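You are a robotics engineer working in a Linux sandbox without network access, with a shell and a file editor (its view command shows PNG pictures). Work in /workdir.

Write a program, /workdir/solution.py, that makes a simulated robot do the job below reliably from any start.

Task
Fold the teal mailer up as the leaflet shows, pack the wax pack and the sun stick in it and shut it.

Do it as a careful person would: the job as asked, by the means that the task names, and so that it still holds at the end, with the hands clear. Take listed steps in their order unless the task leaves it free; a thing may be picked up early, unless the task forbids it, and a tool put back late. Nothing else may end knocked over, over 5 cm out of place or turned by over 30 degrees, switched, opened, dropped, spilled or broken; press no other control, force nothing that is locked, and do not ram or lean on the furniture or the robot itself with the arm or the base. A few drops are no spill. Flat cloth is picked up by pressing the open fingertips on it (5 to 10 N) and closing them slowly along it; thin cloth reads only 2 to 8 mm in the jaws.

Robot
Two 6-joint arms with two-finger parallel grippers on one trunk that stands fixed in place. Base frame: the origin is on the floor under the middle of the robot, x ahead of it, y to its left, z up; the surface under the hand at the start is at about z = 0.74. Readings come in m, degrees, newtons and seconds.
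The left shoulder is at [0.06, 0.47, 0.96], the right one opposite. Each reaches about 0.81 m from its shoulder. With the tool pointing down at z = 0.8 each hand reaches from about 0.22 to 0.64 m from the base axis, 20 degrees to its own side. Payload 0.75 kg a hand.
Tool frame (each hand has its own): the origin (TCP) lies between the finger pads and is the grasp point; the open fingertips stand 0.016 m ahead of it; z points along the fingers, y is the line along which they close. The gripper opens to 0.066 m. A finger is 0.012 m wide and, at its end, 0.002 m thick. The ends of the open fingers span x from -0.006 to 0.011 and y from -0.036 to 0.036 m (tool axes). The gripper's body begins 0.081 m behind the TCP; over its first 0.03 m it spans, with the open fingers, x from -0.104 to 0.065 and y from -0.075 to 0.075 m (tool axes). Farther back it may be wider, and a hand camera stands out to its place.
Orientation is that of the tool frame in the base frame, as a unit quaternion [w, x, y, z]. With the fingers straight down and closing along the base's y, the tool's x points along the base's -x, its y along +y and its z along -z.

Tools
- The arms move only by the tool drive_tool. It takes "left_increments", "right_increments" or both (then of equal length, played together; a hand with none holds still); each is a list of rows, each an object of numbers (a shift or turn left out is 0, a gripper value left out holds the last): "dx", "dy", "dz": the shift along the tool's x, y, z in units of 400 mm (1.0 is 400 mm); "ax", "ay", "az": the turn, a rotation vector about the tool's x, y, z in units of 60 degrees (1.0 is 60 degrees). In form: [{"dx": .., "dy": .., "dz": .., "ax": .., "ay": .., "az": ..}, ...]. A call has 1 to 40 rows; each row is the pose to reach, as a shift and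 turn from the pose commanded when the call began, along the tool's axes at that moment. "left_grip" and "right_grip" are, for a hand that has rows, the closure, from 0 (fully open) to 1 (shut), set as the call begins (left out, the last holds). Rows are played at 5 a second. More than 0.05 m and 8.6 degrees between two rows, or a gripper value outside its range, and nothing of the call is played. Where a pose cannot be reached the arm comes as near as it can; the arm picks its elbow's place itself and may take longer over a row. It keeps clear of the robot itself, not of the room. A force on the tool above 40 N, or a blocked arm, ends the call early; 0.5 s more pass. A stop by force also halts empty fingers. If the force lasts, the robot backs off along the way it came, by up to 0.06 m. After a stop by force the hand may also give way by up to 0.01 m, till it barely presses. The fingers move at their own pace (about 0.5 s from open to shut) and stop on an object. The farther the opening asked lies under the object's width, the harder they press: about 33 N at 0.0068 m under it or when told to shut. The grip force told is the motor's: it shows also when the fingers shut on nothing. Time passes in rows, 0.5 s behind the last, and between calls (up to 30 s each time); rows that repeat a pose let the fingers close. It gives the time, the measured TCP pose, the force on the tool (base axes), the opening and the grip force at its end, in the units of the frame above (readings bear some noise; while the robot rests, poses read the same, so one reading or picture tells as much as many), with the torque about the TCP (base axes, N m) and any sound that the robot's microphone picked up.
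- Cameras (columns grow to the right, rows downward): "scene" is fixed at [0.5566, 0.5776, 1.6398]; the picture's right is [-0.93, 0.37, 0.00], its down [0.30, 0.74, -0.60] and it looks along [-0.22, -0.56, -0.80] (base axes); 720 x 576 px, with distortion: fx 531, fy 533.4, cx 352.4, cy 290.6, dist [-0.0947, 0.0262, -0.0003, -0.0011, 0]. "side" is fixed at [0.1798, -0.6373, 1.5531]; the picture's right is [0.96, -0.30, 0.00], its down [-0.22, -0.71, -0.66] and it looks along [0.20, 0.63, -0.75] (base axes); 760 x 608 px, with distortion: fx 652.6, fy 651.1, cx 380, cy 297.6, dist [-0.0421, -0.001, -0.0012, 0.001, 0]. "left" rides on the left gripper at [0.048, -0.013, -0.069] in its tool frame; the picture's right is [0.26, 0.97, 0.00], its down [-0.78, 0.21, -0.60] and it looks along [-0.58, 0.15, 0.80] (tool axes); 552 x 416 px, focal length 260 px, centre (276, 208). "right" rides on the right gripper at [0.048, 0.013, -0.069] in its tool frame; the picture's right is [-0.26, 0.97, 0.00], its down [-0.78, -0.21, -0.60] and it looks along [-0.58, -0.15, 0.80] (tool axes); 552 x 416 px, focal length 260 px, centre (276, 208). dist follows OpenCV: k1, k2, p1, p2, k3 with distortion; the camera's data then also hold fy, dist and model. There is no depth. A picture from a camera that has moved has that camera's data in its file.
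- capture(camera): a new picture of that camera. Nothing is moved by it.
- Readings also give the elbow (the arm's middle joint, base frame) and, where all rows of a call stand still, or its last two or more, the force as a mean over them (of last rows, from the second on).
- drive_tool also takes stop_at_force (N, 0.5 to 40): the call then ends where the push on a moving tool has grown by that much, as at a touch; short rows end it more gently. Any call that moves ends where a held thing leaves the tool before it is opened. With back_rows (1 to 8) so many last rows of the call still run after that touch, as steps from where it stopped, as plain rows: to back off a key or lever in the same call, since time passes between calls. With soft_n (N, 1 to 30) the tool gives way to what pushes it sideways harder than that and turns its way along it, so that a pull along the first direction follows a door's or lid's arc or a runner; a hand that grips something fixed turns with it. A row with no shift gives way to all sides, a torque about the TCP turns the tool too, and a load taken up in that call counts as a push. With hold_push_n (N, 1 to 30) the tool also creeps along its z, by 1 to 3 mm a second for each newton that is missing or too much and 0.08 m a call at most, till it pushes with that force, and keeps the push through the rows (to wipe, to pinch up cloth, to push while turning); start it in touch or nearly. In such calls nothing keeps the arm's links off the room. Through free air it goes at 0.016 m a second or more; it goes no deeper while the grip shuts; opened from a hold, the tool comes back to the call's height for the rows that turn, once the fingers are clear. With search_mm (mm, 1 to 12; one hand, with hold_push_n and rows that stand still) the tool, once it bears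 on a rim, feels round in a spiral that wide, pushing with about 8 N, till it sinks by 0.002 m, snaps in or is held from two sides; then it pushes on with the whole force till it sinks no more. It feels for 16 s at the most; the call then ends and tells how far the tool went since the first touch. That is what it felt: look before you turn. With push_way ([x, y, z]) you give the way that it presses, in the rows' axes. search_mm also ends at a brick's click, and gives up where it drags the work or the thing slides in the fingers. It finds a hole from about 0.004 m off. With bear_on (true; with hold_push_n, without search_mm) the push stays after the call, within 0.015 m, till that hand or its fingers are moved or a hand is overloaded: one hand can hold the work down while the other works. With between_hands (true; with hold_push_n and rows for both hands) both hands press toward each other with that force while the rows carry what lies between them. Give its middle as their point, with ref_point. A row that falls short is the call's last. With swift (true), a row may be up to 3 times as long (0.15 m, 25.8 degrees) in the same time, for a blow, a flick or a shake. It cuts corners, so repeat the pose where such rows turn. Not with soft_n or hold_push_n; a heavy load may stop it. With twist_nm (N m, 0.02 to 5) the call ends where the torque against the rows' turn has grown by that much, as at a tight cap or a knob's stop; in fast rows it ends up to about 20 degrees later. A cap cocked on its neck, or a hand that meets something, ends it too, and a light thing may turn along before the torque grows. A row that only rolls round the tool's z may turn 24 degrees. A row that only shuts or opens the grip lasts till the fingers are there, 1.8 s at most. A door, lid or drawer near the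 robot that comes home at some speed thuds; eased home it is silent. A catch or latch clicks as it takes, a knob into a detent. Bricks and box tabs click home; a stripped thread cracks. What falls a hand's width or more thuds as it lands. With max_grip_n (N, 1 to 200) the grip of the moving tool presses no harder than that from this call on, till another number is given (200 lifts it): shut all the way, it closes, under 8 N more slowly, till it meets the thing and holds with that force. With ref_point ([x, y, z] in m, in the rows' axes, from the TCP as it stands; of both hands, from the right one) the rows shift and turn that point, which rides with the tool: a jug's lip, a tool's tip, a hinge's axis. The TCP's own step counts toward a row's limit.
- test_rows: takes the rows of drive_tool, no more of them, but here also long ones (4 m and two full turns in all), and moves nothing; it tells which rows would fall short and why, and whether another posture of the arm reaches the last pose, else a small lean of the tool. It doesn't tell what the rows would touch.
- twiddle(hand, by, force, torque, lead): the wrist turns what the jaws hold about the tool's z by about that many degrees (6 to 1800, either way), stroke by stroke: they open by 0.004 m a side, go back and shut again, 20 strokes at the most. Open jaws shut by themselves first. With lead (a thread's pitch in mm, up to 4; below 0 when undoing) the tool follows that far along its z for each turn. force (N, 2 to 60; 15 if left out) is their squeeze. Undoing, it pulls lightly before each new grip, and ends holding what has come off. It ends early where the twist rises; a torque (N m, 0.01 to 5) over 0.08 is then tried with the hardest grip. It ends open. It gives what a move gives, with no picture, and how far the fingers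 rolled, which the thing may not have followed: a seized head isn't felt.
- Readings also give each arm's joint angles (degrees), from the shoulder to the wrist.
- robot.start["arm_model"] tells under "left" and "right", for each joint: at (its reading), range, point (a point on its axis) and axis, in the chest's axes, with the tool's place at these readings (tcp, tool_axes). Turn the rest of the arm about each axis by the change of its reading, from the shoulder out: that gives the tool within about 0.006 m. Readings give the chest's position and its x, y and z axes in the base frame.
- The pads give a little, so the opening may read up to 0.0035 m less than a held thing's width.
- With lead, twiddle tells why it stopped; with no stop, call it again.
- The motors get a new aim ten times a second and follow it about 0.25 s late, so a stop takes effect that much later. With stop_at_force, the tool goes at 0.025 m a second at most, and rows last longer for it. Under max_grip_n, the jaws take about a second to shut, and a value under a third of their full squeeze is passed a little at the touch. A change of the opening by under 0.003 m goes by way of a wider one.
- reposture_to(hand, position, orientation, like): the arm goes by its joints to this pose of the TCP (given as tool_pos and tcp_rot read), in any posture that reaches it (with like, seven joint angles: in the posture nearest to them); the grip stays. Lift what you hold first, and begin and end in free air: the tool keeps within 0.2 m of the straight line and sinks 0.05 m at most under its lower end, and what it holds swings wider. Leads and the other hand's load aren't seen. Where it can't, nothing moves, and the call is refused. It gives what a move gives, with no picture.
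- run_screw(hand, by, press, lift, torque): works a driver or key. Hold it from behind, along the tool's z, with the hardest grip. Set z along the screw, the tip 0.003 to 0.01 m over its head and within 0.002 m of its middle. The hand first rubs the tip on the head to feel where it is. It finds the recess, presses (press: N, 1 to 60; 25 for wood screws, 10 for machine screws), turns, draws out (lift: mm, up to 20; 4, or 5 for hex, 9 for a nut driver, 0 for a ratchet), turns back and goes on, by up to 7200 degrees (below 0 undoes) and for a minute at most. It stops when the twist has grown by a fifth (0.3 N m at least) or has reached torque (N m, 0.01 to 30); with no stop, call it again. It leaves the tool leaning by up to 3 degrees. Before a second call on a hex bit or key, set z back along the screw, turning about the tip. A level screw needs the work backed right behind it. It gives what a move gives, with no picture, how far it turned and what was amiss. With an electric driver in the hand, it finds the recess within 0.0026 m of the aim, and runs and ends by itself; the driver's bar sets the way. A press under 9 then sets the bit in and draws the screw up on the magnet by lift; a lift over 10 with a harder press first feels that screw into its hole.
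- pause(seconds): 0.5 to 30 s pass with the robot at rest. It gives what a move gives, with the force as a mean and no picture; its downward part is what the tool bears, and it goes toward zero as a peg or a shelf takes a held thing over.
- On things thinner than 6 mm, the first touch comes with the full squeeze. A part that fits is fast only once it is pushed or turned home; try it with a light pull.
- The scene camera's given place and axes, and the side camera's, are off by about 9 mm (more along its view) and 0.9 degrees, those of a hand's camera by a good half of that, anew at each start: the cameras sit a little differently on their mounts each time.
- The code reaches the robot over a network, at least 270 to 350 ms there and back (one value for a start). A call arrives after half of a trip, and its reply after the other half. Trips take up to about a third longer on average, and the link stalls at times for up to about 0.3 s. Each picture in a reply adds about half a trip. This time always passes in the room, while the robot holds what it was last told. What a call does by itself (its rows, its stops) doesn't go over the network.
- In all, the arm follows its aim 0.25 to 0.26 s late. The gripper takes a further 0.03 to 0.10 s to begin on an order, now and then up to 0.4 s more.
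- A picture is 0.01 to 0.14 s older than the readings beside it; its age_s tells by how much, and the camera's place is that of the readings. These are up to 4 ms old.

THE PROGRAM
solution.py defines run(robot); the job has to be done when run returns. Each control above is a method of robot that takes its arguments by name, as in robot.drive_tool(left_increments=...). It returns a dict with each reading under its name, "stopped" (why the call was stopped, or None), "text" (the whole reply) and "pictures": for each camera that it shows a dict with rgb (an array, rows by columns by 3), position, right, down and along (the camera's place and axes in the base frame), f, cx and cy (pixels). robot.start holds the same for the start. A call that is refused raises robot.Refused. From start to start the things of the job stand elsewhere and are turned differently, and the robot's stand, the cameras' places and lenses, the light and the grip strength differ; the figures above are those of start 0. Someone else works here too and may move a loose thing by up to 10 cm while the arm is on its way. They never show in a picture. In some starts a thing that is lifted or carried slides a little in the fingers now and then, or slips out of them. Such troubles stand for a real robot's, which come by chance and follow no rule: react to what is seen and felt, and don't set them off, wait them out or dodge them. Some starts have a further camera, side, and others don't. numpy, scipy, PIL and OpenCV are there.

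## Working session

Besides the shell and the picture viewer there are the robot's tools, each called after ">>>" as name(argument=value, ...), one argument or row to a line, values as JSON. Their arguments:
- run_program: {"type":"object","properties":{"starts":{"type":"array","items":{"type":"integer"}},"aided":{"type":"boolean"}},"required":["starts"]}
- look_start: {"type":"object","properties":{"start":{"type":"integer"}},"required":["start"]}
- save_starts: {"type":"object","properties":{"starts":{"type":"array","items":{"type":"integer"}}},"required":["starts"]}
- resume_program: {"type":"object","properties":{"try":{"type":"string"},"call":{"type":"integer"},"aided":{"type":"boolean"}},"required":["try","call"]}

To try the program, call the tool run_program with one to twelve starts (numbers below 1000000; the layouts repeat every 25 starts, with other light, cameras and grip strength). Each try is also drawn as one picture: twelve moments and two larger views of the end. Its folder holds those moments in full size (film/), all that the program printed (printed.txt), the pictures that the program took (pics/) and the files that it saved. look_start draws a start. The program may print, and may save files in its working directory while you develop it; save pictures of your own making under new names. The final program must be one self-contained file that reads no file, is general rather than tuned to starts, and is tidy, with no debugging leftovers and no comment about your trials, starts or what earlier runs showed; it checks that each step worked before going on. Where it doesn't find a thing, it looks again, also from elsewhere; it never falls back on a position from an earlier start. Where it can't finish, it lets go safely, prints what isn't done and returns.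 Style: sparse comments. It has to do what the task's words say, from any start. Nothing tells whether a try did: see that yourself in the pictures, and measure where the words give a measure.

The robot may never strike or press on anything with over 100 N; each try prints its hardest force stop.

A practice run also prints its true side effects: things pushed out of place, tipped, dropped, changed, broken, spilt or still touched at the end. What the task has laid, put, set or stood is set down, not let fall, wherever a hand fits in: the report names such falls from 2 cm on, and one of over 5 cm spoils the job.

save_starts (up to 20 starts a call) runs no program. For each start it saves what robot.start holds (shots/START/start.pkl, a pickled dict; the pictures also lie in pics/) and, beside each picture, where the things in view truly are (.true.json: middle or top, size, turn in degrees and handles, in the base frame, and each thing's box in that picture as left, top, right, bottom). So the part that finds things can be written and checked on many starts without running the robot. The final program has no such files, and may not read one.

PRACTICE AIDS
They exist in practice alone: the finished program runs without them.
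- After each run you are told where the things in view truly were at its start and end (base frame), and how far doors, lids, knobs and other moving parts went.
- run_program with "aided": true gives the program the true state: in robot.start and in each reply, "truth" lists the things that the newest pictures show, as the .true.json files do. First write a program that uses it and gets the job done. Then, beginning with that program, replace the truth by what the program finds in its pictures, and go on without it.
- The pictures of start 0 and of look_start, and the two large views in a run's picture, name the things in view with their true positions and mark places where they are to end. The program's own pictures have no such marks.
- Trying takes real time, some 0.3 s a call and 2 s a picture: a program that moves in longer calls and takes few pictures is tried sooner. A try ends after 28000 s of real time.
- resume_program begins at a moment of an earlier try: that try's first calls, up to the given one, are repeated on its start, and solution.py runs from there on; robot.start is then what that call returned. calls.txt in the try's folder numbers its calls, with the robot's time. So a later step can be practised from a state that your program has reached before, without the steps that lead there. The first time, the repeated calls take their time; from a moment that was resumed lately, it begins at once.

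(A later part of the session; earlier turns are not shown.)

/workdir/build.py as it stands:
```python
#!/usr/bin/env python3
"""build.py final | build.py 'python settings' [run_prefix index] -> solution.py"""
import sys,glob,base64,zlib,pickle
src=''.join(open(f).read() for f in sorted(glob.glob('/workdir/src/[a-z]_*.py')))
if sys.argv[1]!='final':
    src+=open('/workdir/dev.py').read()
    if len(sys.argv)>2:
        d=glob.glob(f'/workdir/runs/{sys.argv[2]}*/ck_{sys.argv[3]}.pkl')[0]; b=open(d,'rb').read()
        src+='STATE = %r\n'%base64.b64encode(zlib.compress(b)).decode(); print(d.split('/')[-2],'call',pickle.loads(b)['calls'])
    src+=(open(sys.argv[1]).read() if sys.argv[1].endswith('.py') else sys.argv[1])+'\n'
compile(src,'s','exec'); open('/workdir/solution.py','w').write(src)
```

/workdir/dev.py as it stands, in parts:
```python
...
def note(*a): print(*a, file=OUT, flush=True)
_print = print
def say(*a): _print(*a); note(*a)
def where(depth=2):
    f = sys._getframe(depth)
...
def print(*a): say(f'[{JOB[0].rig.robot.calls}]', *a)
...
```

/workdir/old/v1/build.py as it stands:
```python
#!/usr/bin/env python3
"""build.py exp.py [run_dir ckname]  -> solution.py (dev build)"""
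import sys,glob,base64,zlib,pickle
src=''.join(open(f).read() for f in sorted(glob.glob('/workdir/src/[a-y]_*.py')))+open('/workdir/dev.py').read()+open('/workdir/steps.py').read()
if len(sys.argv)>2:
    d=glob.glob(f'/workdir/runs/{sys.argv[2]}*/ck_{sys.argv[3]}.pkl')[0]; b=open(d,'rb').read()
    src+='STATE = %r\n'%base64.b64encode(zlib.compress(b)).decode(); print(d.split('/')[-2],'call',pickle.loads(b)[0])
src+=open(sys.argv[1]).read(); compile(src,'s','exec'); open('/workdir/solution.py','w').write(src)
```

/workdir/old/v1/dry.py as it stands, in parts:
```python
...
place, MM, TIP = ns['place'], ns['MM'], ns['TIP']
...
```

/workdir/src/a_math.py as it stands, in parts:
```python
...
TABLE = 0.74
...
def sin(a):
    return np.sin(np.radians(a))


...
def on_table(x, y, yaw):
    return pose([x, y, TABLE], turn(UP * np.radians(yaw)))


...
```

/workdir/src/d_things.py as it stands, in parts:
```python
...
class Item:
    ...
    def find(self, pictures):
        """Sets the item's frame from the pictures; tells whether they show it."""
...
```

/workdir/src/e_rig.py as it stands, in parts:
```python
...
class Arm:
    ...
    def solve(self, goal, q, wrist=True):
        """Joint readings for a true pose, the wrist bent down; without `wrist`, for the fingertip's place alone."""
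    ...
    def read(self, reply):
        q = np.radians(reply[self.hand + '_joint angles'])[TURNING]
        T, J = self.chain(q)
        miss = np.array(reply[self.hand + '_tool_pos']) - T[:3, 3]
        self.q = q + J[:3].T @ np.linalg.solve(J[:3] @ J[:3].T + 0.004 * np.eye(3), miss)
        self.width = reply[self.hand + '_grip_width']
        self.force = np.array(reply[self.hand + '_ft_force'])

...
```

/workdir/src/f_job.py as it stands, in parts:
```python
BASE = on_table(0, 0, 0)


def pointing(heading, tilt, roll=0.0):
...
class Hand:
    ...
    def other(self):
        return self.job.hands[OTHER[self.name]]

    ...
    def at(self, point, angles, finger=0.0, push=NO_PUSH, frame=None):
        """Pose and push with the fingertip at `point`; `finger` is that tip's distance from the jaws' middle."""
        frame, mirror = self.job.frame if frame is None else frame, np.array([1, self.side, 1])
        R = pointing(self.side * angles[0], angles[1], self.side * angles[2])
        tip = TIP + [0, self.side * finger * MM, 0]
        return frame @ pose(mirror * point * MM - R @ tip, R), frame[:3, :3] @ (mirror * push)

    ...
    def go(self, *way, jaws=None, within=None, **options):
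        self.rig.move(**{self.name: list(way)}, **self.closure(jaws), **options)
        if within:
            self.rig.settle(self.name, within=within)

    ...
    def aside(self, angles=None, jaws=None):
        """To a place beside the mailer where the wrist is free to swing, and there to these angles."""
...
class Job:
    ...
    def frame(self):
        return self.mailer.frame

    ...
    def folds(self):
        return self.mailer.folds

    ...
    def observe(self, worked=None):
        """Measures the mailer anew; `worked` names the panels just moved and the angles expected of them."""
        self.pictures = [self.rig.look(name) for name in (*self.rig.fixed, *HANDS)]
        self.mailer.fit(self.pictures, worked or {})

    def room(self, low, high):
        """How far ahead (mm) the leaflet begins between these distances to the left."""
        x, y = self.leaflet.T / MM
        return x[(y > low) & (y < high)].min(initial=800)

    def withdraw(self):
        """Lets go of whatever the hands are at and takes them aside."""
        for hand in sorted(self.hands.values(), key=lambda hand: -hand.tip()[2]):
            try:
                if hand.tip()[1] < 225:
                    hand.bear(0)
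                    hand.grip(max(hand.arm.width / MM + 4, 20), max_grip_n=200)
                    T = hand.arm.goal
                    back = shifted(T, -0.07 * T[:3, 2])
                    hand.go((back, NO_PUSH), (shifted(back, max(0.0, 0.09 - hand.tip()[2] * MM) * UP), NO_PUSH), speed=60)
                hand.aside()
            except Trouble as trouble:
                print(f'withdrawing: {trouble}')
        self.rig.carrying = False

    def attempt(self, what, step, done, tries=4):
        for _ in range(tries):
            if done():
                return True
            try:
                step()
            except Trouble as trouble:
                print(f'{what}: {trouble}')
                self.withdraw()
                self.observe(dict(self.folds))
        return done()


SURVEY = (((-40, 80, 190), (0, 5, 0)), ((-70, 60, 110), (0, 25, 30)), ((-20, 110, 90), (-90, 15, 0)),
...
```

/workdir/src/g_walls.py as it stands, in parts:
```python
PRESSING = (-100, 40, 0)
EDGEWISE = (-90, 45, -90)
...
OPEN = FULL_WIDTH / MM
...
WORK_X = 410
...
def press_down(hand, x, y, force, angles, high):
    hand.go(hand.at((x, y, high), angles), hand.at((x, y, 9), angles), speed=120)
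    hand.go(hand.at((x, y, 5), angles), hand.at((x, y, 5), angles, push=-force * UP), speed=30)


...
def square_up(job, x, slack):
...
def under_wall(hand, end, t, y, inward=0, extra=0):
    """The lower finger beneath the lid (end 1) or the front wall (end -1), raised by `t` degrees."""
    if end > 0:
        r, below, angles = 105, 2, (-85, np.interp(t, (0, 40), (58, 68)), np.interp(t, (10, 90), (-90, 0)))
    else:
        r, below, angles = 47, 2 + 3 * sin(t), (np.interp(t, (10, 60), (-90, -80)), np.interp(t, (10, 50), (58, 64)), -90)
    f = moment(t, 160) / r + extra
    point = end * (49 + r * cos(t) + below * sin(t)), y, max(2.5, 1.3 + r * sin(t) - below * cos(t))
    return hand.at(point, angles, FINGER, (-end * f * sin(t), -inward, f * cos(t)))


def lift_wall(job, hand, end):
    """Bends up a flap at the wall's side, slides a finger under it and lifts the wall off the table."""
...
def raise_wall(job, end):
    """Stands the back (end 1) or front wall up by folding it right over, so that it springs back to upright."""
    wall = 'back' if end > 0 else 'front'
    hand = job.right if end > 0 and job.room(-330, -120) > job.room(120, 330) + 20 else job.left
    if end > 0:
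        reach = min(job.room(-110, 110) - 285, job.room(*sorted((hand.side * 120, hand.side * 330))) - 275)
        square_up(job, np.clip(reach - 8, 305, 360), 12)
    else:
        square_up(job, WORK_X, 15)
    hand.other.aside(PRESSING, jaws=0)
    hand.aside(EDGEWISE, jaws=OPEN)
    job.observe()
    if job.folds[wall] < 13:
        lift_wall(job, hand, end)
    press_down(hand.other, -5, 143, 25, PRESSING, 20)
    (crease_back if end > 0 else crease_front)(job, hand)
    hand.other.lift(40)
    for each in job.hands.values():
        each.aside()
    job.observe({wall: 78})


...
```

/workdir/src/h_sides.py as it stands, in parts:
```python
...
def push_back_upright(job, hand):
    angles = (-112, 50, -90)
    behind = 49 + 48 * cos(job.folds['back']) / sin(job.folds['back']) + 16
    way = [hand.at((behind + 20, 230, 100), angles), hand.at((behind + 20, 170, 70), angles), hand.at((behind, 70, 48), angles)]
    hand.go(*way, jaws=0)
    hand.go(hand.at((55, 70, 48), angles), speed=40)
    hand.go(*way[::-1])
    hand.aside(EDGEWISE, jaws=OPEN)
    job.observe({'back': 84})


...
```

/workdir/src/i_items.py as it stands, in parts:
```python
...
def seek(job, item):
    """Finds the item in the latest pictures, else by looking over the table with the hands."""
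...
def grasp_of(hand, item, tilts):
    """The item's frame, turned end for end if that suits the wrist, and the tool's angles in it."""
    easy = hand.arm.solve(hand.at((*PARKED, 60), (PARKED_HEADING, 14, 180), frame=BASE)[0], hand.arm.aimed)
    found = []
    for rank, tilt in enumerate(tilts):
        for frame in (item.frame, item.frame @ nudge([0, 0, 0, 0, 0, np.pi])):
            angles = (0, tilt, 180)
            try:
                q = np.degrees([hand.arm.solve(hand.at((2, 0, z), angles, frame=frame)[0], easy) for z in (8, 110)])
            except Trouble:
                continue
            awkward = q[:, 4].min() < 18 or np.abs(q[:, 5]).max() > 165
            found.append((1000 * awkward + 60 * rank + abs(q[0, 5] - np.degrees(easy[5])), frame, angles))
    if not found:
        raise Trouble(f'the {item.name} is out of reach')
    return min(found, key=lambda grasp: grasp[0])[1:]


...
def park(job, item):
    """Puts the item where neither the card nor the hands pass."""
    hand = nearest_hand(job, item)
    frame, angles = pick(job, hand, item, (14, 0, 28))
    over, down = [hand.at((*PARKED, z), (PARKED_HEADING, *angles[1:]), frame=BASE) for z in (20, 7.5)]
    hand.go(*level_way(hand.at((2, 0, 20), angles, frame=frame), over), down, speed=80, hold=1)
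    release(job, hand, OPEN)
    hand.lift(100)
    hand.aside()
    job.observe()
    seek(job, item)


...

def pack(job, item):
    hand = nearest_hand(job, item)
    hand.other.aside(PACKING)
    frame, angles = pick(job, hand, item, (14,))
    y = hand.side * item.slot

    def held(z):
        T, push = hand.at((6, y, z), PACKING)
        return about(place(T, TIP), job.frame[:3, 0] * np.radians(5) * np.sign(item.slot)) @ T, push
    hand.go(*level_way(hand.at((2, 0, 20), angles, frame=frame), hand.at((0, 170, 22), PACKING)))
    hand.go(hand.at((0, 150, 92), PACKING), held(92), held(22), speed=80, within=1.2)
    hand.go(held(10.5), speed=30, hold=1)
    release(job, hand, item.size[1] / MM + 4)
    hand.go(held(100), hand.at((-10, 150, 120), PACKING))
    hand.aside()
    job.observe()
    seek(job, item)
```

```bash
cd /workdir; python3 - <<'E'
s=open('src/g_walls.py').read()
s=s.replace('''        r, below, angles = 105, 2, (-85, np.interp(t, (0, 40), (58, 68)), np.interp(t, (10, 90), (-90, 0)))
''','''        r, below = 105, 2
        angles = np.interp(t, (80, 150), (-85, -102)), np.interp(t, (0, 40), (58, 68)), np.interp(t, (10, 90), (-90, 0))
''').replace('''        r, below, angles = 47, 2 + 3 * sin(t), (np.interp(t, (10, 60), (-90, -80)), np.interp(t, (10, 50), (58, 64)), -90)
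''','''        r, below = 47, 2 + 3 * sin(t)
        angles = np.interp(t, (10, 60), (-90, -80)), np.interp(t, (10, 50), (58, 64)), -90
''')
a=s.index('    if end > 0:\n        reach'); b=s.index('    press_down(hand.other, -5')
s=s[:a]+'''    x = WORK_X
    if end > 0:
        reach = min(job.room(-110, 110) - 293, job.room(*sorted((hand.side * 120, hand.side * 330))) - 283)
        x = np.clip(reach, 305, 360)

    def get_ready(x):
        square_up(job, x, 12)
        hand.other.aside(PRESSING, jaws=0)
        hand.aside(EDGEWISE, jaws=OPEN)
        job.observe()
    get_ready(x if job.folds[wall] < 13 else max(x, 350))
    if job.folds[wall] < 13:
        lift_wall(job, hand, end)
        if job.frame[0, 3] < 0.333:
            get_ready(350)
'''+s[b:]
open('src/g_walls.py','w').write(s)
s=open('src/h_sides.py').read()
s=s.replace("angles = (-112, 50, -90)\n","angles = (-112, 50, 90)\n    hand.aside(angles, jaws=0)\n").replace("hand.go(*way, jaws=0)","hand.go(*way)")
s=s.replace("    hand.aside(EDGEWISE, jaws=OPEN)\n    job.observe({'back': 84})","    hand.aside(EDGEWISE, jaws=OPEN)\n    job.observe({'back': 84})")
open('src/h_sides.py','w').write(s)
s=open('src/i_items.py').read()
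s=s.replace('''                q = np.degrees([hand.arm.solve(hand.at((2, 0, z), angles, frame=frame)[0], easy) for z in (8, 110)])
            except Trouble:
                continue
            awkward = q[:, 4].min() < 18 or np.abs(q[:, 5]).max() > 165
''','''                low, high = (hand.at((2, 0, z), angles, frame=frame)[0] for z in (8, 110))
                q = np.degrees([hand.arm.solve(T, easy) for T in (low, high)])
            except Trouble:
                continue
            awkward = (q[:, 4].min() < 18 or np.abs(q[:, 5]).max() > 165) + 2 * hand.job.is_cramped(low)
''')
open('src/i_items.py','w').write(s)
s=open('src/f_job.py').read()
s=s.replace('''    def withdraw(self):''','''    def is_cramped(self, T):
        """Whether a hand at this pose comes near the robot's stand or the leaflet."""
        for x, y, z in place(T, HAND_CORNERS) / MM:
            if (x < 195 and z < 850) or x > self.room(y - 40, y + 40) + 0.3 * (z - TABLE / MM) - 25:
                return True
        return False

    def withdraw(self):''')
s=s.replace("BASE = on_table(0, 0, 0)\n","BASE = on_table(0, 0, 0)\nHAND_CORNERS = np.array([(-110, 22, -90), (-110, -22, -90), (68, 0, -68), (5, 77, -72), (5, -77, -72)]) * MM\n")
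open('src/f_job.py','w').write(s)
E
(./dry.py 0 1 2 3 4 5 6 7 8 9 10 11 12 > tmp/d1.txt &  ./dry.py 13 14 15 16 17 18 19 20 21 22 23 24 > tmp/d2.txt; wait); cat tmp/d1.txt tmp/d2.txt | grep -v xb=; grep -h TROUBLE tmp/d?.txt | sed 's/.*; //'
```

```text
fold_ear:1087 hands 18 rail/rail x13 worst 0
latch_side:1200 hands 17 finger/rail x13 worst 0
crease_back:1024 platform 11 rail [5]
pick:1295 platform 8 rail [7]
pick:1296 platform 7 rail [7]
fold_ear:1087 hands 18 rail/rail x12 worst 13
latch_side:1200 hands 17 finger/rail x12 worst 13
```

```bash
cd /workdir; ./build.py 'USE_TRUTH = 1'; git add -A >/dev/null; git commit -qm "job structure"
```

```text
bash: git: command not found
bash: git: command not found
```

>>> run_program(
  starts=[6,3,5],
  aided=true,
)

```text
start 6: the program crashed; ended at 0 s after 0 calls; force stops 0; side effects: none; picture: runs/044_start6/film.png
truly, at the start (base frame, m): teal mailer middle [0.37, 0.003, 0.741], turned -113.0 degrees; wax pack middle [0.418, 0.376, 0.75], turned -17.0 degrees; teal mailer inside top [0.373, 0.001, 0.743], turned -113.0 degrees; sun stick middle [0.482, -0.311, 0.749], turned -20.0 degrees; teal mailer right outer wall middle [0.325, -0.103, 0.741], turned to -0.0 degrees (shut 90.0, open 0.0); teal mailer right wall top middle [0.312, -0.135, 0.741], turned to -0.0 degrees (shut 90.0, open 0.0); teal mailer right back ear middle [0.403, -0.121, 0.741], turned to 0.0 degrees (shut 90.0, open 0.0); teal mailer right inner wall middle [0.298, -0.167, 0.741], turned to -0.0 degrees (shut 90.0, open 0.0); teal mailer right front ear middle [0.258, -0.06, 0.741], turned to -0.0 degrees (shut 90.0, open 0.0); teal mailer back wall middle [0.444, -0.029, 0.741], turned to -0.0 degrees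 (shut 90.0, open 0.0); teal mailer right lid wing middle [0.479, -0.147, 0.741], turned to 0.0 degrees (shut 90.0, open 0.0); teal mailer front wall middle [0.296, 0.034, 0.741], turned to 0.0 degrees (shut 90.0, open 0.0); teal mailer left front ear middle [0.336, 0.127, 0.741], turned to -0.0 degrees (shut 90.0, open 0.0); teal mailer lid middle [0.517, -0.059, 0.741], turned to -0.0 degrees (shut 90.0, open 0.0); teal mailer left outer wall middle [0.414, 0.109, 0.741], turned to -0.0 degrees (shut 90.0, open 0.0); teal mailer left wall top middle [0.428, 0.141, 0.741], turned to -0.0 degrees (shut 90.0, open 0.0)
truly, at the end (base frame, m): teal mailer middle [0.37, 0.003, 0.741], turned -113.0 degrees; wax pack middle [0.418, 0.376, 0.75], turned -17.0 degrees; teal mailer inside top [0.373, 0.001, 0.743], turned -113.0 degrees; sun stick middle [0.482, -0.311, 0.749], turned -20.0 degrees; teal mailer right outer wall middle [0.325, -0.103, 0.741], turned to -0.0 degrees (shut 90.0, open 0.0); teal mailer right wall top middle [0.312, -0.135, 0.741], turned to -0.0 degrees (shut 90.0, open 0.0); teal mailer right back ear middle [0.403, -0.121, 0.741], turned to 0.0 degrees (shut 90.0, open 0.0); teal mailer right inner wall middle [0.298, -0.167, 0.741], turned to -0.0 degrees (shut 90.0, open 0.0); teal mailer right front ear middle [0.258, -0.06, 0.741], turned to -0.0 degrees (shut 90.0, open 0.0); teal mailer back wall middle [0.444, -0.029, 0.741], turned to -0.0 degrees (shut 90.0, open 0.0); teal mailer right lid wing middle [0.479, -0.147, 0.741], turned to 0.0 degrees (shut 90.0, open 0.0); teal mailer front wall middle [0.296, 0.034, 0.741], turned to 0.0 degrees (shut 90.0, open 0.0); teal mailer left front ear middle [0.336, 0.127, 0.741], turned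 to -0.0 degrees (shut 90.0, open 0.0); teal mailer lid middle [0.517, -0.059, 0.741], turned to -0.0 degrees (shut 90.0, open 0.0); teal mailer left outer wall middle [0.414, 0.109, 0.741], turned to -0.0 degrees (shut 90.0, open 0.0); teal mailer left wall top middle [0.428, 0.141, 0.741], turned to -0.0 degrees (shut 90.0, open 0.0)
truly, parts that move: teal mailer right outer wall turns from 90 (shut) to 0 (open) degrees: -0 at the start, -0 to -0 on the way, -0 at the end; teal mailer right wall top turns from 90 (shut) to 0 (open) degrees: -0 at the start, -0 to -0 on the way, -0 at the end; teal mailer right back ear turns from 90 (shut) to 0 (open) degrees: 0 at the start, 0 to 0 on the way, 0 at the end; teal mailer right inner wall turns from 90 (shut) to 0 (open) degrees: -0 at the start, -0 to -0 on the way, -0 at the end; teal mailer right front ear turns from 90 (shut) to 0 (open) degrees: -0 at the start, -0 to -0 on the way, -0 at the end; teal mailer back wall turns from 90 (shut) to 0 (open) degrees: -0 at the start, -0 to -0 on the way, -0 at the end; teal mailer right lid wing turns from 90 (shut) to 0 (open) degrees: 0 at the start, 0 to 0 on the way, 0 at the end; teal mailer front wall turns from 90 (shut) to 0 (open) degrees: 0 at the start, 0 to 0 on the way, 0 at the end
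Traceback (most recent call last):
  File "solution.py", line 1605, in run
    try: work(job)
         ~~~~^^^^^
  File "solution.py", line 1498, in work
    if not job.attempt(*stage):
           ~~~~~~~~~~~^^^^^^^^
  File "solution.py", line 1597, in spy_attempt
    checkpoint(job, index); note(f'== {index} {what} (call {job.rig.robot.calls}, {job.rig.robot.clock:.0f} s)')
                            ~~~~^^^^^^^^^^^^^^^^^^^^^^^^^^^^^^^^^^^^^^^^^^^^^^^^^^^^^^^^^^^^^^^^^^^^^^^^^^^^^^^^
  File "solution.py", line 1515, in note
    def note(*a): print(*a, file=OUT, flush=True)
                  ~~~~~^^^^^^^^^^^^^^^^^^^^^^^^^^
TypeError: print() got an unexpected keyword argument 'file'

start 3: the program crashed; ended at 0 s after 0 calls; force stops 0; side effects: none; picture: runs/044_start3/film.png
truly, at the start (base frame, m): teal mailer middle [0.505, -0.101, 0.741], turned 95.0 degrees; wax pack middle [0.518, 0.278, 0.75], turned 167.0 degrees; teal mailer inside top [0.501, -0.102, 0.743], turned 95.0 degrees; sun stick middle [0.471, -0.398, 0.749], turned 143.0 degrees; teal mailer left back ear middle [0.436, -0.209, 0.741], turned to 0.0 degrees (shut 90.0, open 0.0); teal mailer left lid wing middle [0.356, -0.21, 0.741], turned to 0.0 degrees (shut 90.0, open 0.0); teal mailer left wall top middle [0.519, -0.25, 0.741], turned to -0.0 degrees (shut 90.0, open 0.0); teal mailer left inner wall middle [0.522, -0.284, 0.741], turned to -0.0 degrees (shut 90.0, open 0.0); teal mailer left outer wall middle [0.516, -0.216, 0.741], turned to -0.0 degrees (shut 90.0, open 0.0); teal mailer back wall middle [0.425, -0.109, 0.741], turned to -0.0 degrees (shut 90.0, open 0.0); teal mailer lid middle [0.346, -0.116, 0.741], turned to -0.0 degrees (shut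 90.0, open 0.0); teal mailer left front ear middle [0.593, -0.195, 0.741], turned to -0.0 degrees (shut 90.0, open 0.0); teal mailer tuck flap middle [0.272, -0.123, 0.741], turned to -0.0 degrees (shut 90.0, open 0.0); teal mailer right lid wing middle [0.338, -0.021, 0.741], turned to 0.0 degrees (shut 90.0, open 0.0); teal mailer front wall middle [0.585, -0.094, 0.741], turned to 0.0 degrees (shut 90.0, open 0.0); teal mailer right back ear middle [0.417, -0.008, 0.741], turned to 0.0 degrees (shut 90.0, open 0.0)
truly, at the end (base frame, m): teal mailer middle [0.505, -0.101, 0.741], turned 95.0 degrees; wax pack middle [0.518, 0.278, 0.75], turned 167.0 degrees; teal mailer inside top [0.501, -0.102, 0.743], turned 95.0 degrees; sun stick middle [0.471, -0.398, 0.749], turned 143.0 degrees; teal mailer left back ear middle [0.436, -0.209, 0.741], turned to 0.0 degrees (shut 90.0, open 0.0); teal mailer left lid wing middle [0.356, -0.21, 0.741], turned to 0.0 degrees (shut 90.0, open 0.0); teal mailer left wall top middle [0.519, -0.25, 0.741], turned to -0.0 degrees (shut 90.0, open 0.0); teal mailer left inner wall middle [0.522, -0.284, 0.741], turned to -0.0 degrees (shut 90.0, open 0.0); teal mailer left outer wall middle [0.516, -0.216, 0.741], turned to -0.0 degrees (shut 90.0, open 0.0); teal mailer back wall middle [0.425, -0.109, 0.741], turned to -0.0 degrees (shut 90.0, open 0.0); teal mailer lid middle [0.346, -0.116, 0.741], turned to -0.0 degrees (shut 90.0, open 0.0); teal mailer left front ear middle [0.593, -0.195, 0.741], turned to -0.0 degrees (shut 90.0, open 0.0); teal mailer tuck flap middle [0.272, -0.123, 0.741], turned to -0.0 degrees (shut 90.0, open 0.0); teal mailer right lid wing middle [0.338, -0.021, 0.741], turned to 0.0 degrees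 (shut 90.0, open 0.0); teal mailer front wall middle [0.585, -0.094, 0.741], turned to 0.0 degrees (shut 90.0, open 0.0); teal mailer right back ear middle [0.417, -0.008, 0.741], turned to 0.0 degrees (shut 90.0, open 0.0)
truly, parts that move: teal mailer left back ear turns from 90 (shut) to 0 (open) degrees: 0 at the start, 0 to 0 on the way, 0 at the end; teal mailer left lid wing turns from 90 (shut) to 0 (open) degrees: 0 at the start, 0 to 0 on the way, 0 at the end; teal mailer left wall top turns from 90 (shut) to 0 (open) degrees: -0 at the start, -0 to -0 on the way, -0 at the end; teal mailer left inner wall turns from 90 (shut) to 0 (open) degrees: -0 at the start, -0 to -0 on the way, -0 at the end; teal mailer left outer wall turns from 90 (shut) to 0 (open) degrees: -0 at the start, -0 to -0 on the way, -0 at the end; teal mailer back wall turns from 90 (shut) to 0 (open) degrees: -0 at the start, -0 to -0 on the way, -0 at the end; teal mailer lid turns from 90 (shut) to 0 (open) degrees: -0 at the start, -0 to -0 on the way, -0 at the end; teal mailer left front ear turns from 90 (shut) to 0 (open) degrees: -0 at the start, -0 to -0 on the way, -0 at the end
Traceback (most recent call last):
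  File "solution.py", line 1605, in run
    try: work(job)
         ~~~~^^^^^
  File "solution.py", line 1498, in work
    if not job.attempt(*stage):
           ~~~~~~~~~~~^^^^^^^^
  File "solution.py", line 1597, in spy_attempt
    checkpoint(job, index); note(f'== {index} {what} (call {job.rig.robot.calls}, {job.rig.robot.clock:.0f} s)')
                            ~~~~^^^^^^^^^^^^^^^^^^^^^^^^^^^^^^^^^^^^^^^^^^^^^^^^^^^^^^^^^^^^^^^^^^^^^^^^^^^^^^^^
  File "solution.py", line 1515, in note
    def note(*a): print(*a, file=OUT, flush=True)
                  ~~~~~^^^^^^^^^^^^^^^^^^^^^^^^^^
TypeError: print() got an unexpected keyword argument 'file'

start 5: the program crashed; ended at 0 s after 0 calls; force stops 0; side effects: none; picture: runs/044_start5/film.png
truly, at the start (base frame, m): teal mailer middle [0.37, -0.068, 0.741], turned -3.0 degrees; wax pack middle [0.306, 0.371, 0.75], turned 125.0 degrees; teal mailer inside top [0.37, -0.064, 0.743], turned -3.0 degrees; sun stick middle [0.277, -0.331, 0.749], turned 130.0 degrees; teal mailer lid middle [0.378, 0.091, 0.741], turned to -0.0 degrees (shut 90.0, open 0.0); teal mailer left lid wing middle [0.283, 0.096, 0.741], turned to 0.0 degrees (shut 90.0, open 0.0); teal mailer tuck flap middle [0.382, 0.166, 0.741], turned to -0.0 degrees (shut 90.0, open 0.0); teal mailer back wall middle [0.374, 0.013, 0.741], turned to -0.0 degrees (shut 90.0, open 0.0); teal mailer left back ear middle [0.273, 0.016, 0.741], turned to 0.0 degrees (shut 90.0, open 0.0); teal mailer right lid wing middle [0.473, 0.086, 0.741], turned to 0.0 degrees (shut 90.0, open 0.0); teal mailer right back ear middle [0.475, 0.006, 0.741], turned to 0.0 degrees (shut 90.0, open 0.0); teal mailer front wall middle [0.366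, -0.148, 0.741], turned to 0.0 degrees (shut 90.0, open 0.0); teal mailer left front ear middle [0.265, -0.142, 0.741], turned to -0.0 degrees (shut 90.0, open 0.0); teal mailer left outer wall middle [0.255, -0.062, 0.741], turned to -0.0 degrees (shut 90.0, open 0.0); teal mailer left wall top middle [0.22, -0.06, 0.741], turned to -0.0 degrees (shut 90.0, open 0.0); teal mailer left inner wall middle [0.186, -0.059, 0.741], turned to -0.0 degrees (shut 90.0, open 0.0)
truly, at the end (base frame, m): teal mailer middle [0.37, -0.068, 0.741], turned -3.0 degrees; wax pack middle [0.306, 0.371, 0.75], turned 125.0 degrees; teal mailer inside top [0.37, -0.064, 0.743], turned -3.0 degrees; sun stick middle [0.277, -0.331, 0.749], turned 130.0 degrees; teal mailer lid middle [0.378, 0.091, 0.741], turned to -0.0 degrees (shut 90.0, open 0.0); teal mailer left lid wing middle [0.283, 0.096, 0.741], turned to 0.0 degrees (shut 90.0, open 0.0); teal mailer tuck flap middle [0.382, 0.166, 0.741], turned to -0.0 degrees (shut 90.0, open 0.0); teal mailer back wall middle [0.374, 0.013, 0.741], turned to -0.0 degrees (shut 90.0, open 0.0); teal mailer left back ear middle [0.273, 0.016, 0.741], turned to 0.0 degrees (shut 90.0, open 0.0); teal mailer right lid wing middle [0.473, 0.086, 0.741], turned to 0.0 degrees (shut 90.0, open 0.0); teal mailer right back ear middle [0.475, 0.006, 0.741], turned to 0.0 degrees (shut 90.0, open 0.0); teal mailer front wall middle [0.366, -0.148, 0.741], turned to 0.0 degrees (shut 90.0, open 0.0); teal mailer left front ear middle [0.265, -0.142, 0.741], turned to -0.0 degrees (shut 90.0, open 0.0); teal mailer left outer wall middle [0.255, -0.062, 0.741], turned to -0.0 degrees (shut 90.0, open 0.0); teal mailer left wall top middle [0.22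, -0.06, 0.741], turned to -0.0 degrees (shut 90.0, open 0.0); teal mailer left inner wall middle [0.186, -0.059, 0.741], turned to -0.0 degrees (shut 90.0, open 0.0)
truly, parts that move: teal mailer lid turns from 90 (shut) to 0 (open) degrees: -0 at the start, -0 to -0 on the way, -0 at the end; teal mailer left lid wing turns from 90 (shut) to 0 (open) degrees: 0 at the start, 0 to 0 on the way, 0 at the end; teal mailer tuck flap turns from 90 (shut) to 0 (open) degrees: -0 at the start, -0 to -0 on the way, -0 at the end; teal mailer back wall turns from 90 (shut) to 0 (open) degrees: -0 at the start, -0 to -0 on the way, -0 at the end; teal mailer left back ear turns from 90 (shut) to 0 (open) degrees: 0 at the start, 0 to 0 on the way, 0 at the end; teal mailer right lid wing turns from 90 (shut) to 0 (open) degrees: 0 at the start, 0 to 0 on the way, 0 at the end; teal mailer right back ear turns from 90 (shut) to 0 (open) degrees: 0 at the start, 0 to 0 on the way, 0 at the end; teal mailer front wall turns from 90 (shut) to 0 (open) degrees: 0 at the start, 0 to 0 on the way, 0 at the end
Traceback (most recent call last):
  File "solution.py", line 1605, in run
    try: work(job)
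         ~~~~^^^^^
  File "solution.py", line 1498, in work
    if not job.attempt(*stage):
           ~~~~~~~~~~~^^^^^^^^
  File "solution.py", line 1597, in spy_attempt
    checkpoint(job, index); note(f'== {index} {what} (call {job.rig.robot.calls}, {job.rig.robot.clock:.0f} s)')
                            ~~~~^^^^^^^^^^^^^^^^^^^^^^^^^^^^^^^^^^^^^^^^^^^^^^^^^^^^^^^^^^^^^^^^^^^^^^^^^^^^^^^^
  File "solution.py", line 1515, in note
    def note(*a): print(*a, file=OUT, flush=True)
                  ~~~~~^^^^^^^^^^^^^^^^^^^^^^^^^^
TypeError: print() got an unexpected keyword argument 'file'
```

```bash
cd /workdir; ls runs | tail -3
```

```text
044_start3
044_start5
044_start6
```

```bash
cd /workdir; python3 - <<'E'
s=open('dev.py').read()
s=s.replace("def note(*a): print(*a, file=OUT, flush=True)\n_print = print\n","_print = print\ndef note(*a): _print(*a, file=OUT, flush=True)\n"); open('dev.py','w').write(s)
E
cat > smoke.py <<'E'
#!/usr/bin/env python3
import os,sys,pickle,json,glob,runpy,numpy as np
st=pickle.load(open('/workdir/shots/6/start.pkl','rb')); os.chdir('/workdir/tmp')
T=json.load(open(glob.glob('/workdir/shots/6/pics/*side.true.json')[0])); T=T if isinstance(T,list) else T['things']
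ns=runpy.run_path('/workdir/solution.py'); g=ns['run'].__globals__
class R:
    start=st; Refused=KeyError; n=0
    def capture(s,camera): return {**st,'truth':T}
    def drive_tool(s,**k):
        s.n+=1; json.dumps(k)
        if s.n>int(sys.argv[1] if len(sys.argv)>1 else 60): print('smoke ok'); os._exit(0)
        return {**st,'stopped':None,'text':''}
    pause=drive_tool
ns['run'](R())
E
chmod +x smoke.py; ./build.py 'USE_TRUTH = 1'; python3 -u smoke.py 2>&1 | tail -8; tail -5 tmp/full.txt
```

```text
[42] making room for the sun stick: the sun stick is no longer there
[57] making room for the sun stick: the sun stick is no longer there
[72] making room for the sun stick: the sun stick is no longer there
[87] making room for the sun stick: the sun stick is no longer there
[99] Not done: making room for the sun stick; making room for the wax pack; raising the back wall; raising the front wall; folding the left ears; folding the right ears; folding the right side; folding the left side; packing the sun stick; packing the wax pack; folding the wings and the tuck; shutting the lid
calls 99 clock 0.0 F=0 B=-0 Lid=-0 Tk=0 lo=-0 lt=-0 li=0 lfe=-0 lbe=0 lw=0 ro=-0 rt=-0 ri=-0 rfe=-0 rbe=0 rw=0
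   [87] sun stick 0.14 NOT FOUND 
[87] making room for the sun stick: the sun stick is no longer there
[99] attempt:853  | 370 3 -23 
[99] Not done: making room for the sun stick; making room for the wax pack; raising the back wall; raising the front wall; folding the left ears; folding the right ears; folding the right side; folding the left side; packing the sun stick; packing the wax pack; folding the wings and the tuck; shutting the lid
calls 99 clock 0.0 F=0 B=-0 Lid=-0 Tk=0 lo=-0 lt=-0 li=0 lfe=-0 lbe=0 lw=0 ro=-0 rt=-0 ri=-0 rfe=-0 rbe=0 rw=0
```

```bash
cd /workdir; python3 - <<'E'
s=open('src/i_items.py').read()
s=s.replace('''    """Puts the item where neither the card nor the hands pass."""
    hand =''','''    """Puts the item where neither the card nor the hands pass."""
    seek(job, item)
    hand =''').replace('''def pack(job, item):
    hand =''','''def pack(job, item):
    seek(job, item)
    hand =''')
open('src/i_items.py','w').write(s)
s=open('src/f_job.py').read()
s=s.replace('''                self.observe(dict(self.folds))
''','''                self.observe(dict(self.folds))
                for item in self.items:
                    item.find(self.pictures)
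''')
open('src/f_job.py','w').write(s)
E
./build.py 'USE_TRUTH = 1'; python3 -u smoke.py 2>&1 | tail -1 | cut -c1-80
```

```text
calls 99 clock 0.0 F=0 B=-0 Lid=-0 Tk=0 lo=-0 lt=-0 li=0 lfe=-0 lbe=0 lw=0 ro=-0
```

>>> run_program(
  starts=[6,3],
  aided=true,
)

```text
start 6: the program ran to its end; ended at 807 s after 475 calls; force stops 0; side effects: none; picture: runs/045_start6/film.png
truly, at the start (base frame, m): teal mailer middle [0.37, 0.003, 0.741], turned -113.0 degrees; wax pack middle [0.418, 0.376, 0.75], turned -17.0 degrees; teal mailer inside top [0.373, 0.001, 0.743], turned -113.0 degrees; sun stick middle [0.482, -0.311, 0.749], turned -20.0 degrees; teal mailer right outer wall middle [0.325, -0.103, 0.741], turned to -0.0 degrees (shut 90.0, open 0.0); teal mailer right wall top middle [0.312, -0.135, 0.741], turned to -0.0 degrees (shut 90.0, open 0.0); teal mailer right back ear middle [0.403, -0.121, 0.741], turned to 0.0 degrees (shut 90.0, open 0.0); teal mailer right inner wall middle [0.298, -0.167, 0.741], turned to -0.0 degrees (shut 90.0, open 0.0); teal mailer right front ear middle [0.258, -0.06, 0.741], turned to -0.0 degrees (shut 90.0, open 0.0); teal mailer back wall middle [0.444, -0.029, 0.741], turned to -0.0 degrees (shut 90.0, open 0.0); teal mailer right lid wing middle [0.479, -0.147, 0.741], turned to 0.0 degrees (shut 90.0, open 0.0); teal mailer front wall middle [0.296, 0.034, 0.741], turned to 0.0 degrees (shut 90.0, open 0.0); teal mailer left front ear middle [0.336, 0.127, 0.741], turned to -0.0 degrees (shut 90.0, open 0.0); teal mailer lid middle [0.517, -0.059, 0.741], turned to -0.0 degrees (shut 90.0, open 0.0); teal mailer left outer wall middle [0.414, 0.109, 0.741], turned to -0.0 degrees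 (shut 90.0, open 0.0); teal mailer left wall top middle [0.428, 0.141, 0.741], turned to -0.0 degrees (shut 90.0, open 0.0)
truly, at the end (base frame, m): teal mailer middle [0.42, 0.003, 0.741], turned -94.0 degrees; wax pack middle [0.439, 0.435, 0.75], turned -131.0 degrees; teal mailer inside top [0.424, 0.003, 0.743], turned -94.0 degrees; sun stick middle [0.444, -0.434, 0.749], turned -50.0 degrees; teal mailer right inner wall middle [0.408, -0.18, 0.742], turned to -0.0 degrees (shut 90.0, open 0.0); teal mailer left inner wall middle [0.432, 0.187, 0.743], turned to 1.0 degrees (shut 90.0, open 0.0); teal mailer right wall top middle [0.41, -0.146, 0.742], turned to 1.1 degrees (shut 90.0, open 0.0); teal mailer left wall top middle [0.429, 0.153, 0.742], turned to 0.6 degrees (shut 90.0, open 0.0); teal mailer right lid wing middle [0.507, -0.098, 0.842], turned to -1.1 degrees (shut 90.0, open 0.0); teal mailer right outer wall middle [0.413, -0.112, 0.742], turned to 0.0 degrees (shut 90.0, open 0.0); teal mailer left outer wall middle [0.427, 0.118, 0.742], turned to 0.1 degrees (shut 90.0, open 0.0); teal mailer left front ear middle [0.367, 0.09, 0.777], turned to 81.6 degrees (shut 90.0, open 0.0); teal mailer left lid wing middle [0.515, 0.092, 0.843], turned to 10.1 degrees (shut 90.0, open 0.0); teal mailer right back ear middle [0.459, -0.079, 0.778], turned to 89.9 degrees (shut 90.0, open 0.0); teal mailer right front ear middle [0.356, -0.077, 0.777], turned to 78.6 degrees (shut 90.0, open 0.0); teal mailer left back ear middle [0.47, 0.083, 0.778], turned to 82.5 degrees (shut 90.0, open 0.0)
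truly, parts that move: teal mailer right outer wall turns from 90 (shut) to 0 (open) degrees: -0 at the start, -0.2 to 0.7 on the way, 0 at the end; teal mailer right wall top turns from 90 (shut) to 0 (open) degrees: -0 at the start, -0 to 2.1 on the way, 1.1 at the end; teal mailer right back ear turns from 90 (shut) to 0 (open) degrees: 0 at the start, -14.2 to 172 on the way, 89.9 at the end; teal mailer right inner wall turns from 90 (shut) to 0 (open) degrees: -0 at the start, -0 to -0 on the way, -0 at the end; teal mailer right front ear turns from 90 (shut) to 0 (open) degrees: -0 at the start, -0 to 78.6 on the way, 78.6 at the end; teal mailer back wall turns from 90 (shut) to 0 (open) degrees: -0 at the start, -0 to 75.6 on the way, 61.1 at the end; teal mailer right lid wing turns from 90 (shut) to 0 (open) degrees: 0 at the start, -1.2 to 0.2 on the way, -1.1 at the end; teal mailer front wall turns from 90 (shut) to 0 (open) degrees: 0 at the start, 0 to 98 on the way, 39.7 at the end
[190] raising the front wall: the left front ear stayed flat
[236] raising the front wall: the front wall stayed flat
[406] folding the right side: the front wall is not between the fingers
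[426] folding the right side: the front wall is not between the fingers
[446] folding the right side: the front wall is not between the fingers
[466] folding the right side: the front wall is not between the fingers
[475] Not done: folding the right side; folding the left side; packing the sun stick; packing the wax pack; folding the wings and the tuck; shutting the lid
calls 475 clock 805.0 F=44 B=61 Lid=13 Tk=0 lo=0 lt=1 li=1 lfe=82 lbe=83 lw=10 ro=0 rt=1 ri=-0 rfe=79 rbe=90 rw=-1

start 3: the program ran to its end; ended at 1250 s after 684 calls; force stops 1, the hardest at 40 N; side effects: none; picture: runs/045_start3/film.png
truly, at the start (base frame, m): teal mailer middle [0.505, -0.101, 0.741], turned 95.0 degrees; wax pack middle [0.518, 0.278, 0.75], turned 167.0 degrees; teal mailer inside top [0.501, -0.102, 0.743], turned 95.0 degrees; sun stick middle [0.471, -0.398, 0.749], turned 143.0 degrees; teal mailer left back ear middle [0.436, -0.209, 0.741], turned to 0.0 degrees (shut 90.0, open 0.0); teal mailer left lid wing middle [0.356, -0.21, 0.741], turned to 0.0 degrees (shut 90.0, open 0.0); teal mailer left wall top middle [0.519, -0.25, 0.741], turned to -0.0 degrees (shut 90.0, open 0.0); teal mailer left inner wall middle [0.522, -0.284, 0.741], turned to -0.0 degrees (shut 90.0, open 0.0); teal mailer left outer wall middle [0.516, -0.216, 0.741], turned to -0.0 degrees (shut 90.0, open 0.0); teal mailer back wall middle [0.425, -0.109, 0.741], turned to -0.0 degrees (shut 90.0, open 0.0); teal mailer lid middle [0.346, -0.116, 0.741], turned to -0.0 degrees (shut 90.0, open 0.0); teal mailer left front ear middle [0.593, -0.195, 0.741], turned to -0.0 degrees (shut 90.0, open 0.0); teal mailer tuck flap middle [0.272, -0.123, 0.741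], turned to -0.0 degrees (shut 90.0, open 0.0); teal mailer right lid wing middle [0.338, -0.021, 0.741], turned to 0.0 degrees (shut 90.0, open 0.0); teal mailer front wall middle [0.585, -0.094, 0.741], turned to 0.0 degrees (shut 90.0, open 0.0); teal mailer right back ear middle [0.417, -0.008, 0.741], turned to 0.0 degrees (shut 90.0, open 0.0)
truly, at the end (base frame, m): teal mailer middle [0.4, -0.008, 0.741], turned -89.0 degrees; wax pack middle [0.434, 0.433, 0.75], turned 50.0 degrees; teal mailer inside top [0.404, -0.008, 0.743], turned -89.0 degrees; sun stick middle [0.439, -0.439, 0.749], turned 130.0 degrees; teal mailer right wall top middle [0.401, -0.133, 0.792], turned to 37.4 degrees (shut 90.0, open 0.0); teal mailer left inner wall middle [0.398, 0.176, 0.743], turned to 0.9 degrees (shut 90.0, open 0.0); teal mailer right inner wall middle [0.401, -0.106, 0.81], turned to 66.1 degrees (shut 90.0, open 0.0); teal mailer left lid wing middle [0.463, 0.087, 0.849], turned to 11.7 degrees (shut 90.0, open 0.0); teal mailer left wall top middle [0.398, 0.142, 0.742], turned to 0.9 degrees (shut 90.0, open 0.0); teal mailer right lid wing middle [0.469, -0.102, 0.849], turned to 1.4 degrees (shut 90.0, open 0.0); teal mailer right outer wall middle [0.401, -0.112, 0.765], turned to 48.6 degrees (shut 90.0, open 0.0); teal mailer right front ear middle [0.366, -0.092, 0.775], turned to 80.0 degrees (shut 90.0, open 0.0); teal mailer left outer wall middle [0.399, 0.107, 0.742], turned to 0.4 degrees (shut 90.0, open 0.0); teal mailer left front ear middle [0.364, 0.074, 0.776], turned to 82.5 degrees (shut 90.0, open 0.0); teal mailer right back ear middle [0.438, -0.09, 0.776], turned to 83.2 degrees (shut 90.0, open 0.0); teal mailer left back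 ear middle [0.436, 0.076, 0.776], turned to 80.8 degrees (shut 90.0, open 0.0)
truly, parts that move: teal mailer left back ear turns from 90 (shut) to 0 (open) degrees: 0 at the start, -3.5 to 157.3 on the way, 80.8 at the end; teal mailer left lid wing turns from 90 (shut) to 0 (open) degrees: 0 at the start, 0 to 38.2 on the way, 11.7 at the end; teal mailer left wall top turns from 90 (shut) to 0 (open) degrees: -0 at the start, -0 to 1.3 on the way, 0.9 at the end; teal mailer left inner wall turns from 90 (shut) to 0 (open) degrees: -0 at the start, -0 to 1.3 on the way, 0.9 at the end; teal mailer left outer wall turns from 90 (shut) to 0 (open) degrees: -0 at the start, -2.5 to 2.3 on the way, 0.4 at the end; teal mailer back wall turns from 90 (shut) to 0 (open) degrees: -0 at the start, -0.1 to 90.2 on the way, 73.9 at the end; teal mailer lid turns from 90 (shut) to 0 (open) degrees: -0 at the start, -0 to 35.8 on the way, 13.8 at the end; teal mailer left front ear turns from 90 (shut) to 0 (open) degrees: -0 at the start, -4.6 to 159.5 on the way, 82.5 at the end
[184] raising the back wall: the mailer does not follow the hands
[297] raising the back wall: the mailer does not follow the hands
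   [623] STOP roll_side:1187 stopped in row 22 (right hand): the force on the tool passed its limit at 40 N (the readings are from after the stop); the commanded pose is now the m
[623] folding the right side: a move was stopped: stopped in row 22 (right hand): the force on the tool passed its limit at 40 N (the readings are from after the stop); the commanded pose is now the measured one
[651] folding the right side: the front wall is not between the fingers
[675] folding the right side: the front wall is not between the fingers
[684] Not done: folding the right side; folding the left side; packing the sun stick; packing the wax pack; folding the wings and the tuck; shutting the lid
calls 684 clock 1247.3 F=89 B=79 Lid=12 Tk=1 lo=0 lt=1 li=1 lfe=83 lbe=81 lw=14 ro=51 rt=36 ri=66 rfe=80 rbe=83 rw=1
```

```bash
cd /workdir; ls runs | tail -2; cut -c1-150 runs/045_start6/full.txt
```

```text
045_start3
045_start6
== 0 finding the mailer (call 0, 0 s)
[38] survey:910  | 370 3 -23 
   [38] sun stick 0.86 476 -310 -18 || err -6.0 -1.1 1.5 z=0.749 tilt=0 box: 226 -245 3
   [38] wax pack 0.92 416 377 -17 || err -2.7 0.2 -0.0 z=0.75 tilt=0 box: -102 362 6
== 1 making room for the sun stick (call 38, 63 s)
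   [38] sun stick 0.86 476 -310 -18 || err -6.0 -1.1 1.5 z=0.749 tilt=0 box: 226 -245 3
   [42] sun stick 0.90 477 -312 -20 || err -4.7 -3.3 0.0 z=0.749 tilt=0 box: 226 -245 3
   [44] sun stick 0.83 477 -312 -20 || err -4.4 -2.6 0.0 z=0.749 tilt=0 box: 226 -245 3
[56] park:1331  | 370 3 -23 
   [56] sun stick 0.76 433 -440 -62 || err -2.8 -12.7 -12.0 z=0.749 tilt=0 box: 239 -373 -27
== 2 making room for the wax pack (call 56, 101 s)
   [56] wax pack 0.92 416 377 -17 || err -2.7 0.2 -0.0 z=0.75 tilt=0 box: -102 362 6
   [60] wax pack 0.78 416 377 -16 || err -2.1 -0.1 0.5 z=0.75 tilt=0 box: -102 362 6
   [62] wax pack 0.72 417 376 -16 || err -1.0 -0.3 0.5 z=0.75 tilt=0 box: -102 362 6
[75] park:1331  | 370 3 -23 
   [75] wax pack 0.81 438 436 -132 || err 0.2 -1.8 -0.5 z=0.75 tilt=0 box: -105 425 -108
== 3 raising the back wall (call 75, 147 s)
[88] stroke:953  | 368 7 -10 
[99] stroke:953  | 364 5 -5 
[106] get_ready:1058  | 364 5 -5 
[121] lift_wall:1005 lw=10 | 366 6 -5 
[136] lift_wall:1017 B=29 | 367 7 -6 
[149] raise_wall:1069 B=78 | 365 5 -5 
== 4 raising the front wall (call 149, 280 s)
[161] stroke:953  | 387 4 -8 
[172] stroke:953  | 408 2 -2 
[179] get_ready:1058  | 408 2 -2 
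[190] lift_wall:1005  | 408 1 -2 
[190] raising the front wall: the left front ear stayed flat
[202] attempt:853  | 408 1 -2 
   [202] sun stick 0.76 440 -437 -62 || err 0.1 -5.3 -12.0 z=0.749 tilt=0 box: 51 -433 -48
   [202] wax pack 0.81 439 436 -131 || err -0.4 -1.0 0.2 z=0.75 tilt=0 box: 16 435 -129
[209] get_ready:1058  | 408 1 -2 
[222] lift_wall:1005 lfe=12 | 408 2 -2 
[236] lift_wall:1017 F=12 Lid=13 lfe=37 | 407 2 -2 
[236] raising the front wall: the front wall stayed flat
[248] attempt:853  | 407 2 -2 
   [248] sun stick 0.75 440 -439 -59 || err 1.6 -6.6 -9.0 z=0.749 tilt=0 box: 52 -434 -48
   [248] wax pack 0.82 438 436 -130 || err -0.1 -1.4 1.0 z=0.75 tilt=0 box: 17 434 -129
[255] get_ready:1058  | 407 2 -2 
[268] lift_wall:1017 F=23 | 407 2 -2 
[287] raise_wall:1069 F=78 | 448 -10 -16 
== 5 folding the left ears (call 287, 500 s)
[298] stroke:953  | 442 -5 -13 
[309] stroke:953  | 429 -2 -8 
[320] stroke:953  | 425 -1 -6 
[327] fold_ears:1102  | 425 -1 -6 
[341] fold_ears:1109 F=52 B=61 lbe=83 | 425 -1 -6 
[355] fold_ears:1114 lfe=82 | 425 -1 -6 
== 6 folding the right ears (call 355, 614 s)
[363] fold_ears:1102  | 425 -1 -6 
[375] fold_ears:1109 F=44 rbe=90 | 426 -2 -6 
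[390] fold_ears:1114 rfe=79 | 429 0 -6 
== 7 folding the right side (call 390, 682 s)
[399] fold_side:1218  | 429 0 -6 
[406] folding the right side: the front wall is not between the fingers
[415] attempt:853  | 427 1 -6 
   [415] sun stick 0.74 439 -436 -62 || err -2.0 -5.5 -12.0 z=0.749 tilt=0 box: 62 -431 -44
   [415] wax pack 0.81 438 437 -132 || err -0.5 -1.7 -0.5 z=0.75 tilt=0 box: -33 433 -125
[422] fold_side:1218  | 427 1 -6 
[426] folding the right side: the front wall is not between the fingers
[435] attempt:853  | 425 1 -5 
   [435] sun stick 0.73 440 -437 -56 || err 0.1 -5.3 -6.0 z=0.749 tilt=0 box: 57 -432 -45
   [435] wax pack 0.81 438 436 -132 || err 0.2 -1.8 -0.5 z=0.75 tilt=0 box: -24 434 -126
[442] fold_side:1218  | 425 1 -5 
[446] folding the right side: the front wall is not between the fingers
[455] attempt:853  | 422 3 -4 
   [455] sun stick 0.73 440 -437 -56 || err 0.1 -5.3 -6.0 z=0.749 tilt=0 box: 52 -434 -46
   [455] wax pack 0.81 438 437 -132 || err -0.5 -1.7 -0.5 z=0.75 tilt=0 box: -13 432 -127
[462] fold_side:1218  | 422 3 -4 
[466] folding the right side: the front wall is not between the fingers
[475] attempt:853  | 420 3 -4 
   [475] sun stick 0.74 440 -437 -56 || err 0.1 -5.3 -6.0 z=0.749 tilt=0 box: 54 -434 -46
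   [475] wax pack 0.81 438 436 -132 || err 0.2 -1.8 -0.5 z=0.75 tilt=0 box: -11 432 -127
[475] Not done: folding the right side; folding the left side; packing the sun stick; packing the wax pack; folding the wings and the tuck; shutting t
calls 475 clock 805.0 F=44 B=61 Lid=13 Tk=0 lo=0 lt=1 li=1 lfe=82 lbe=83 lw=10 ro=0 rt=1 ri=-0 rfe=79 rbe=90 rw=-1
```

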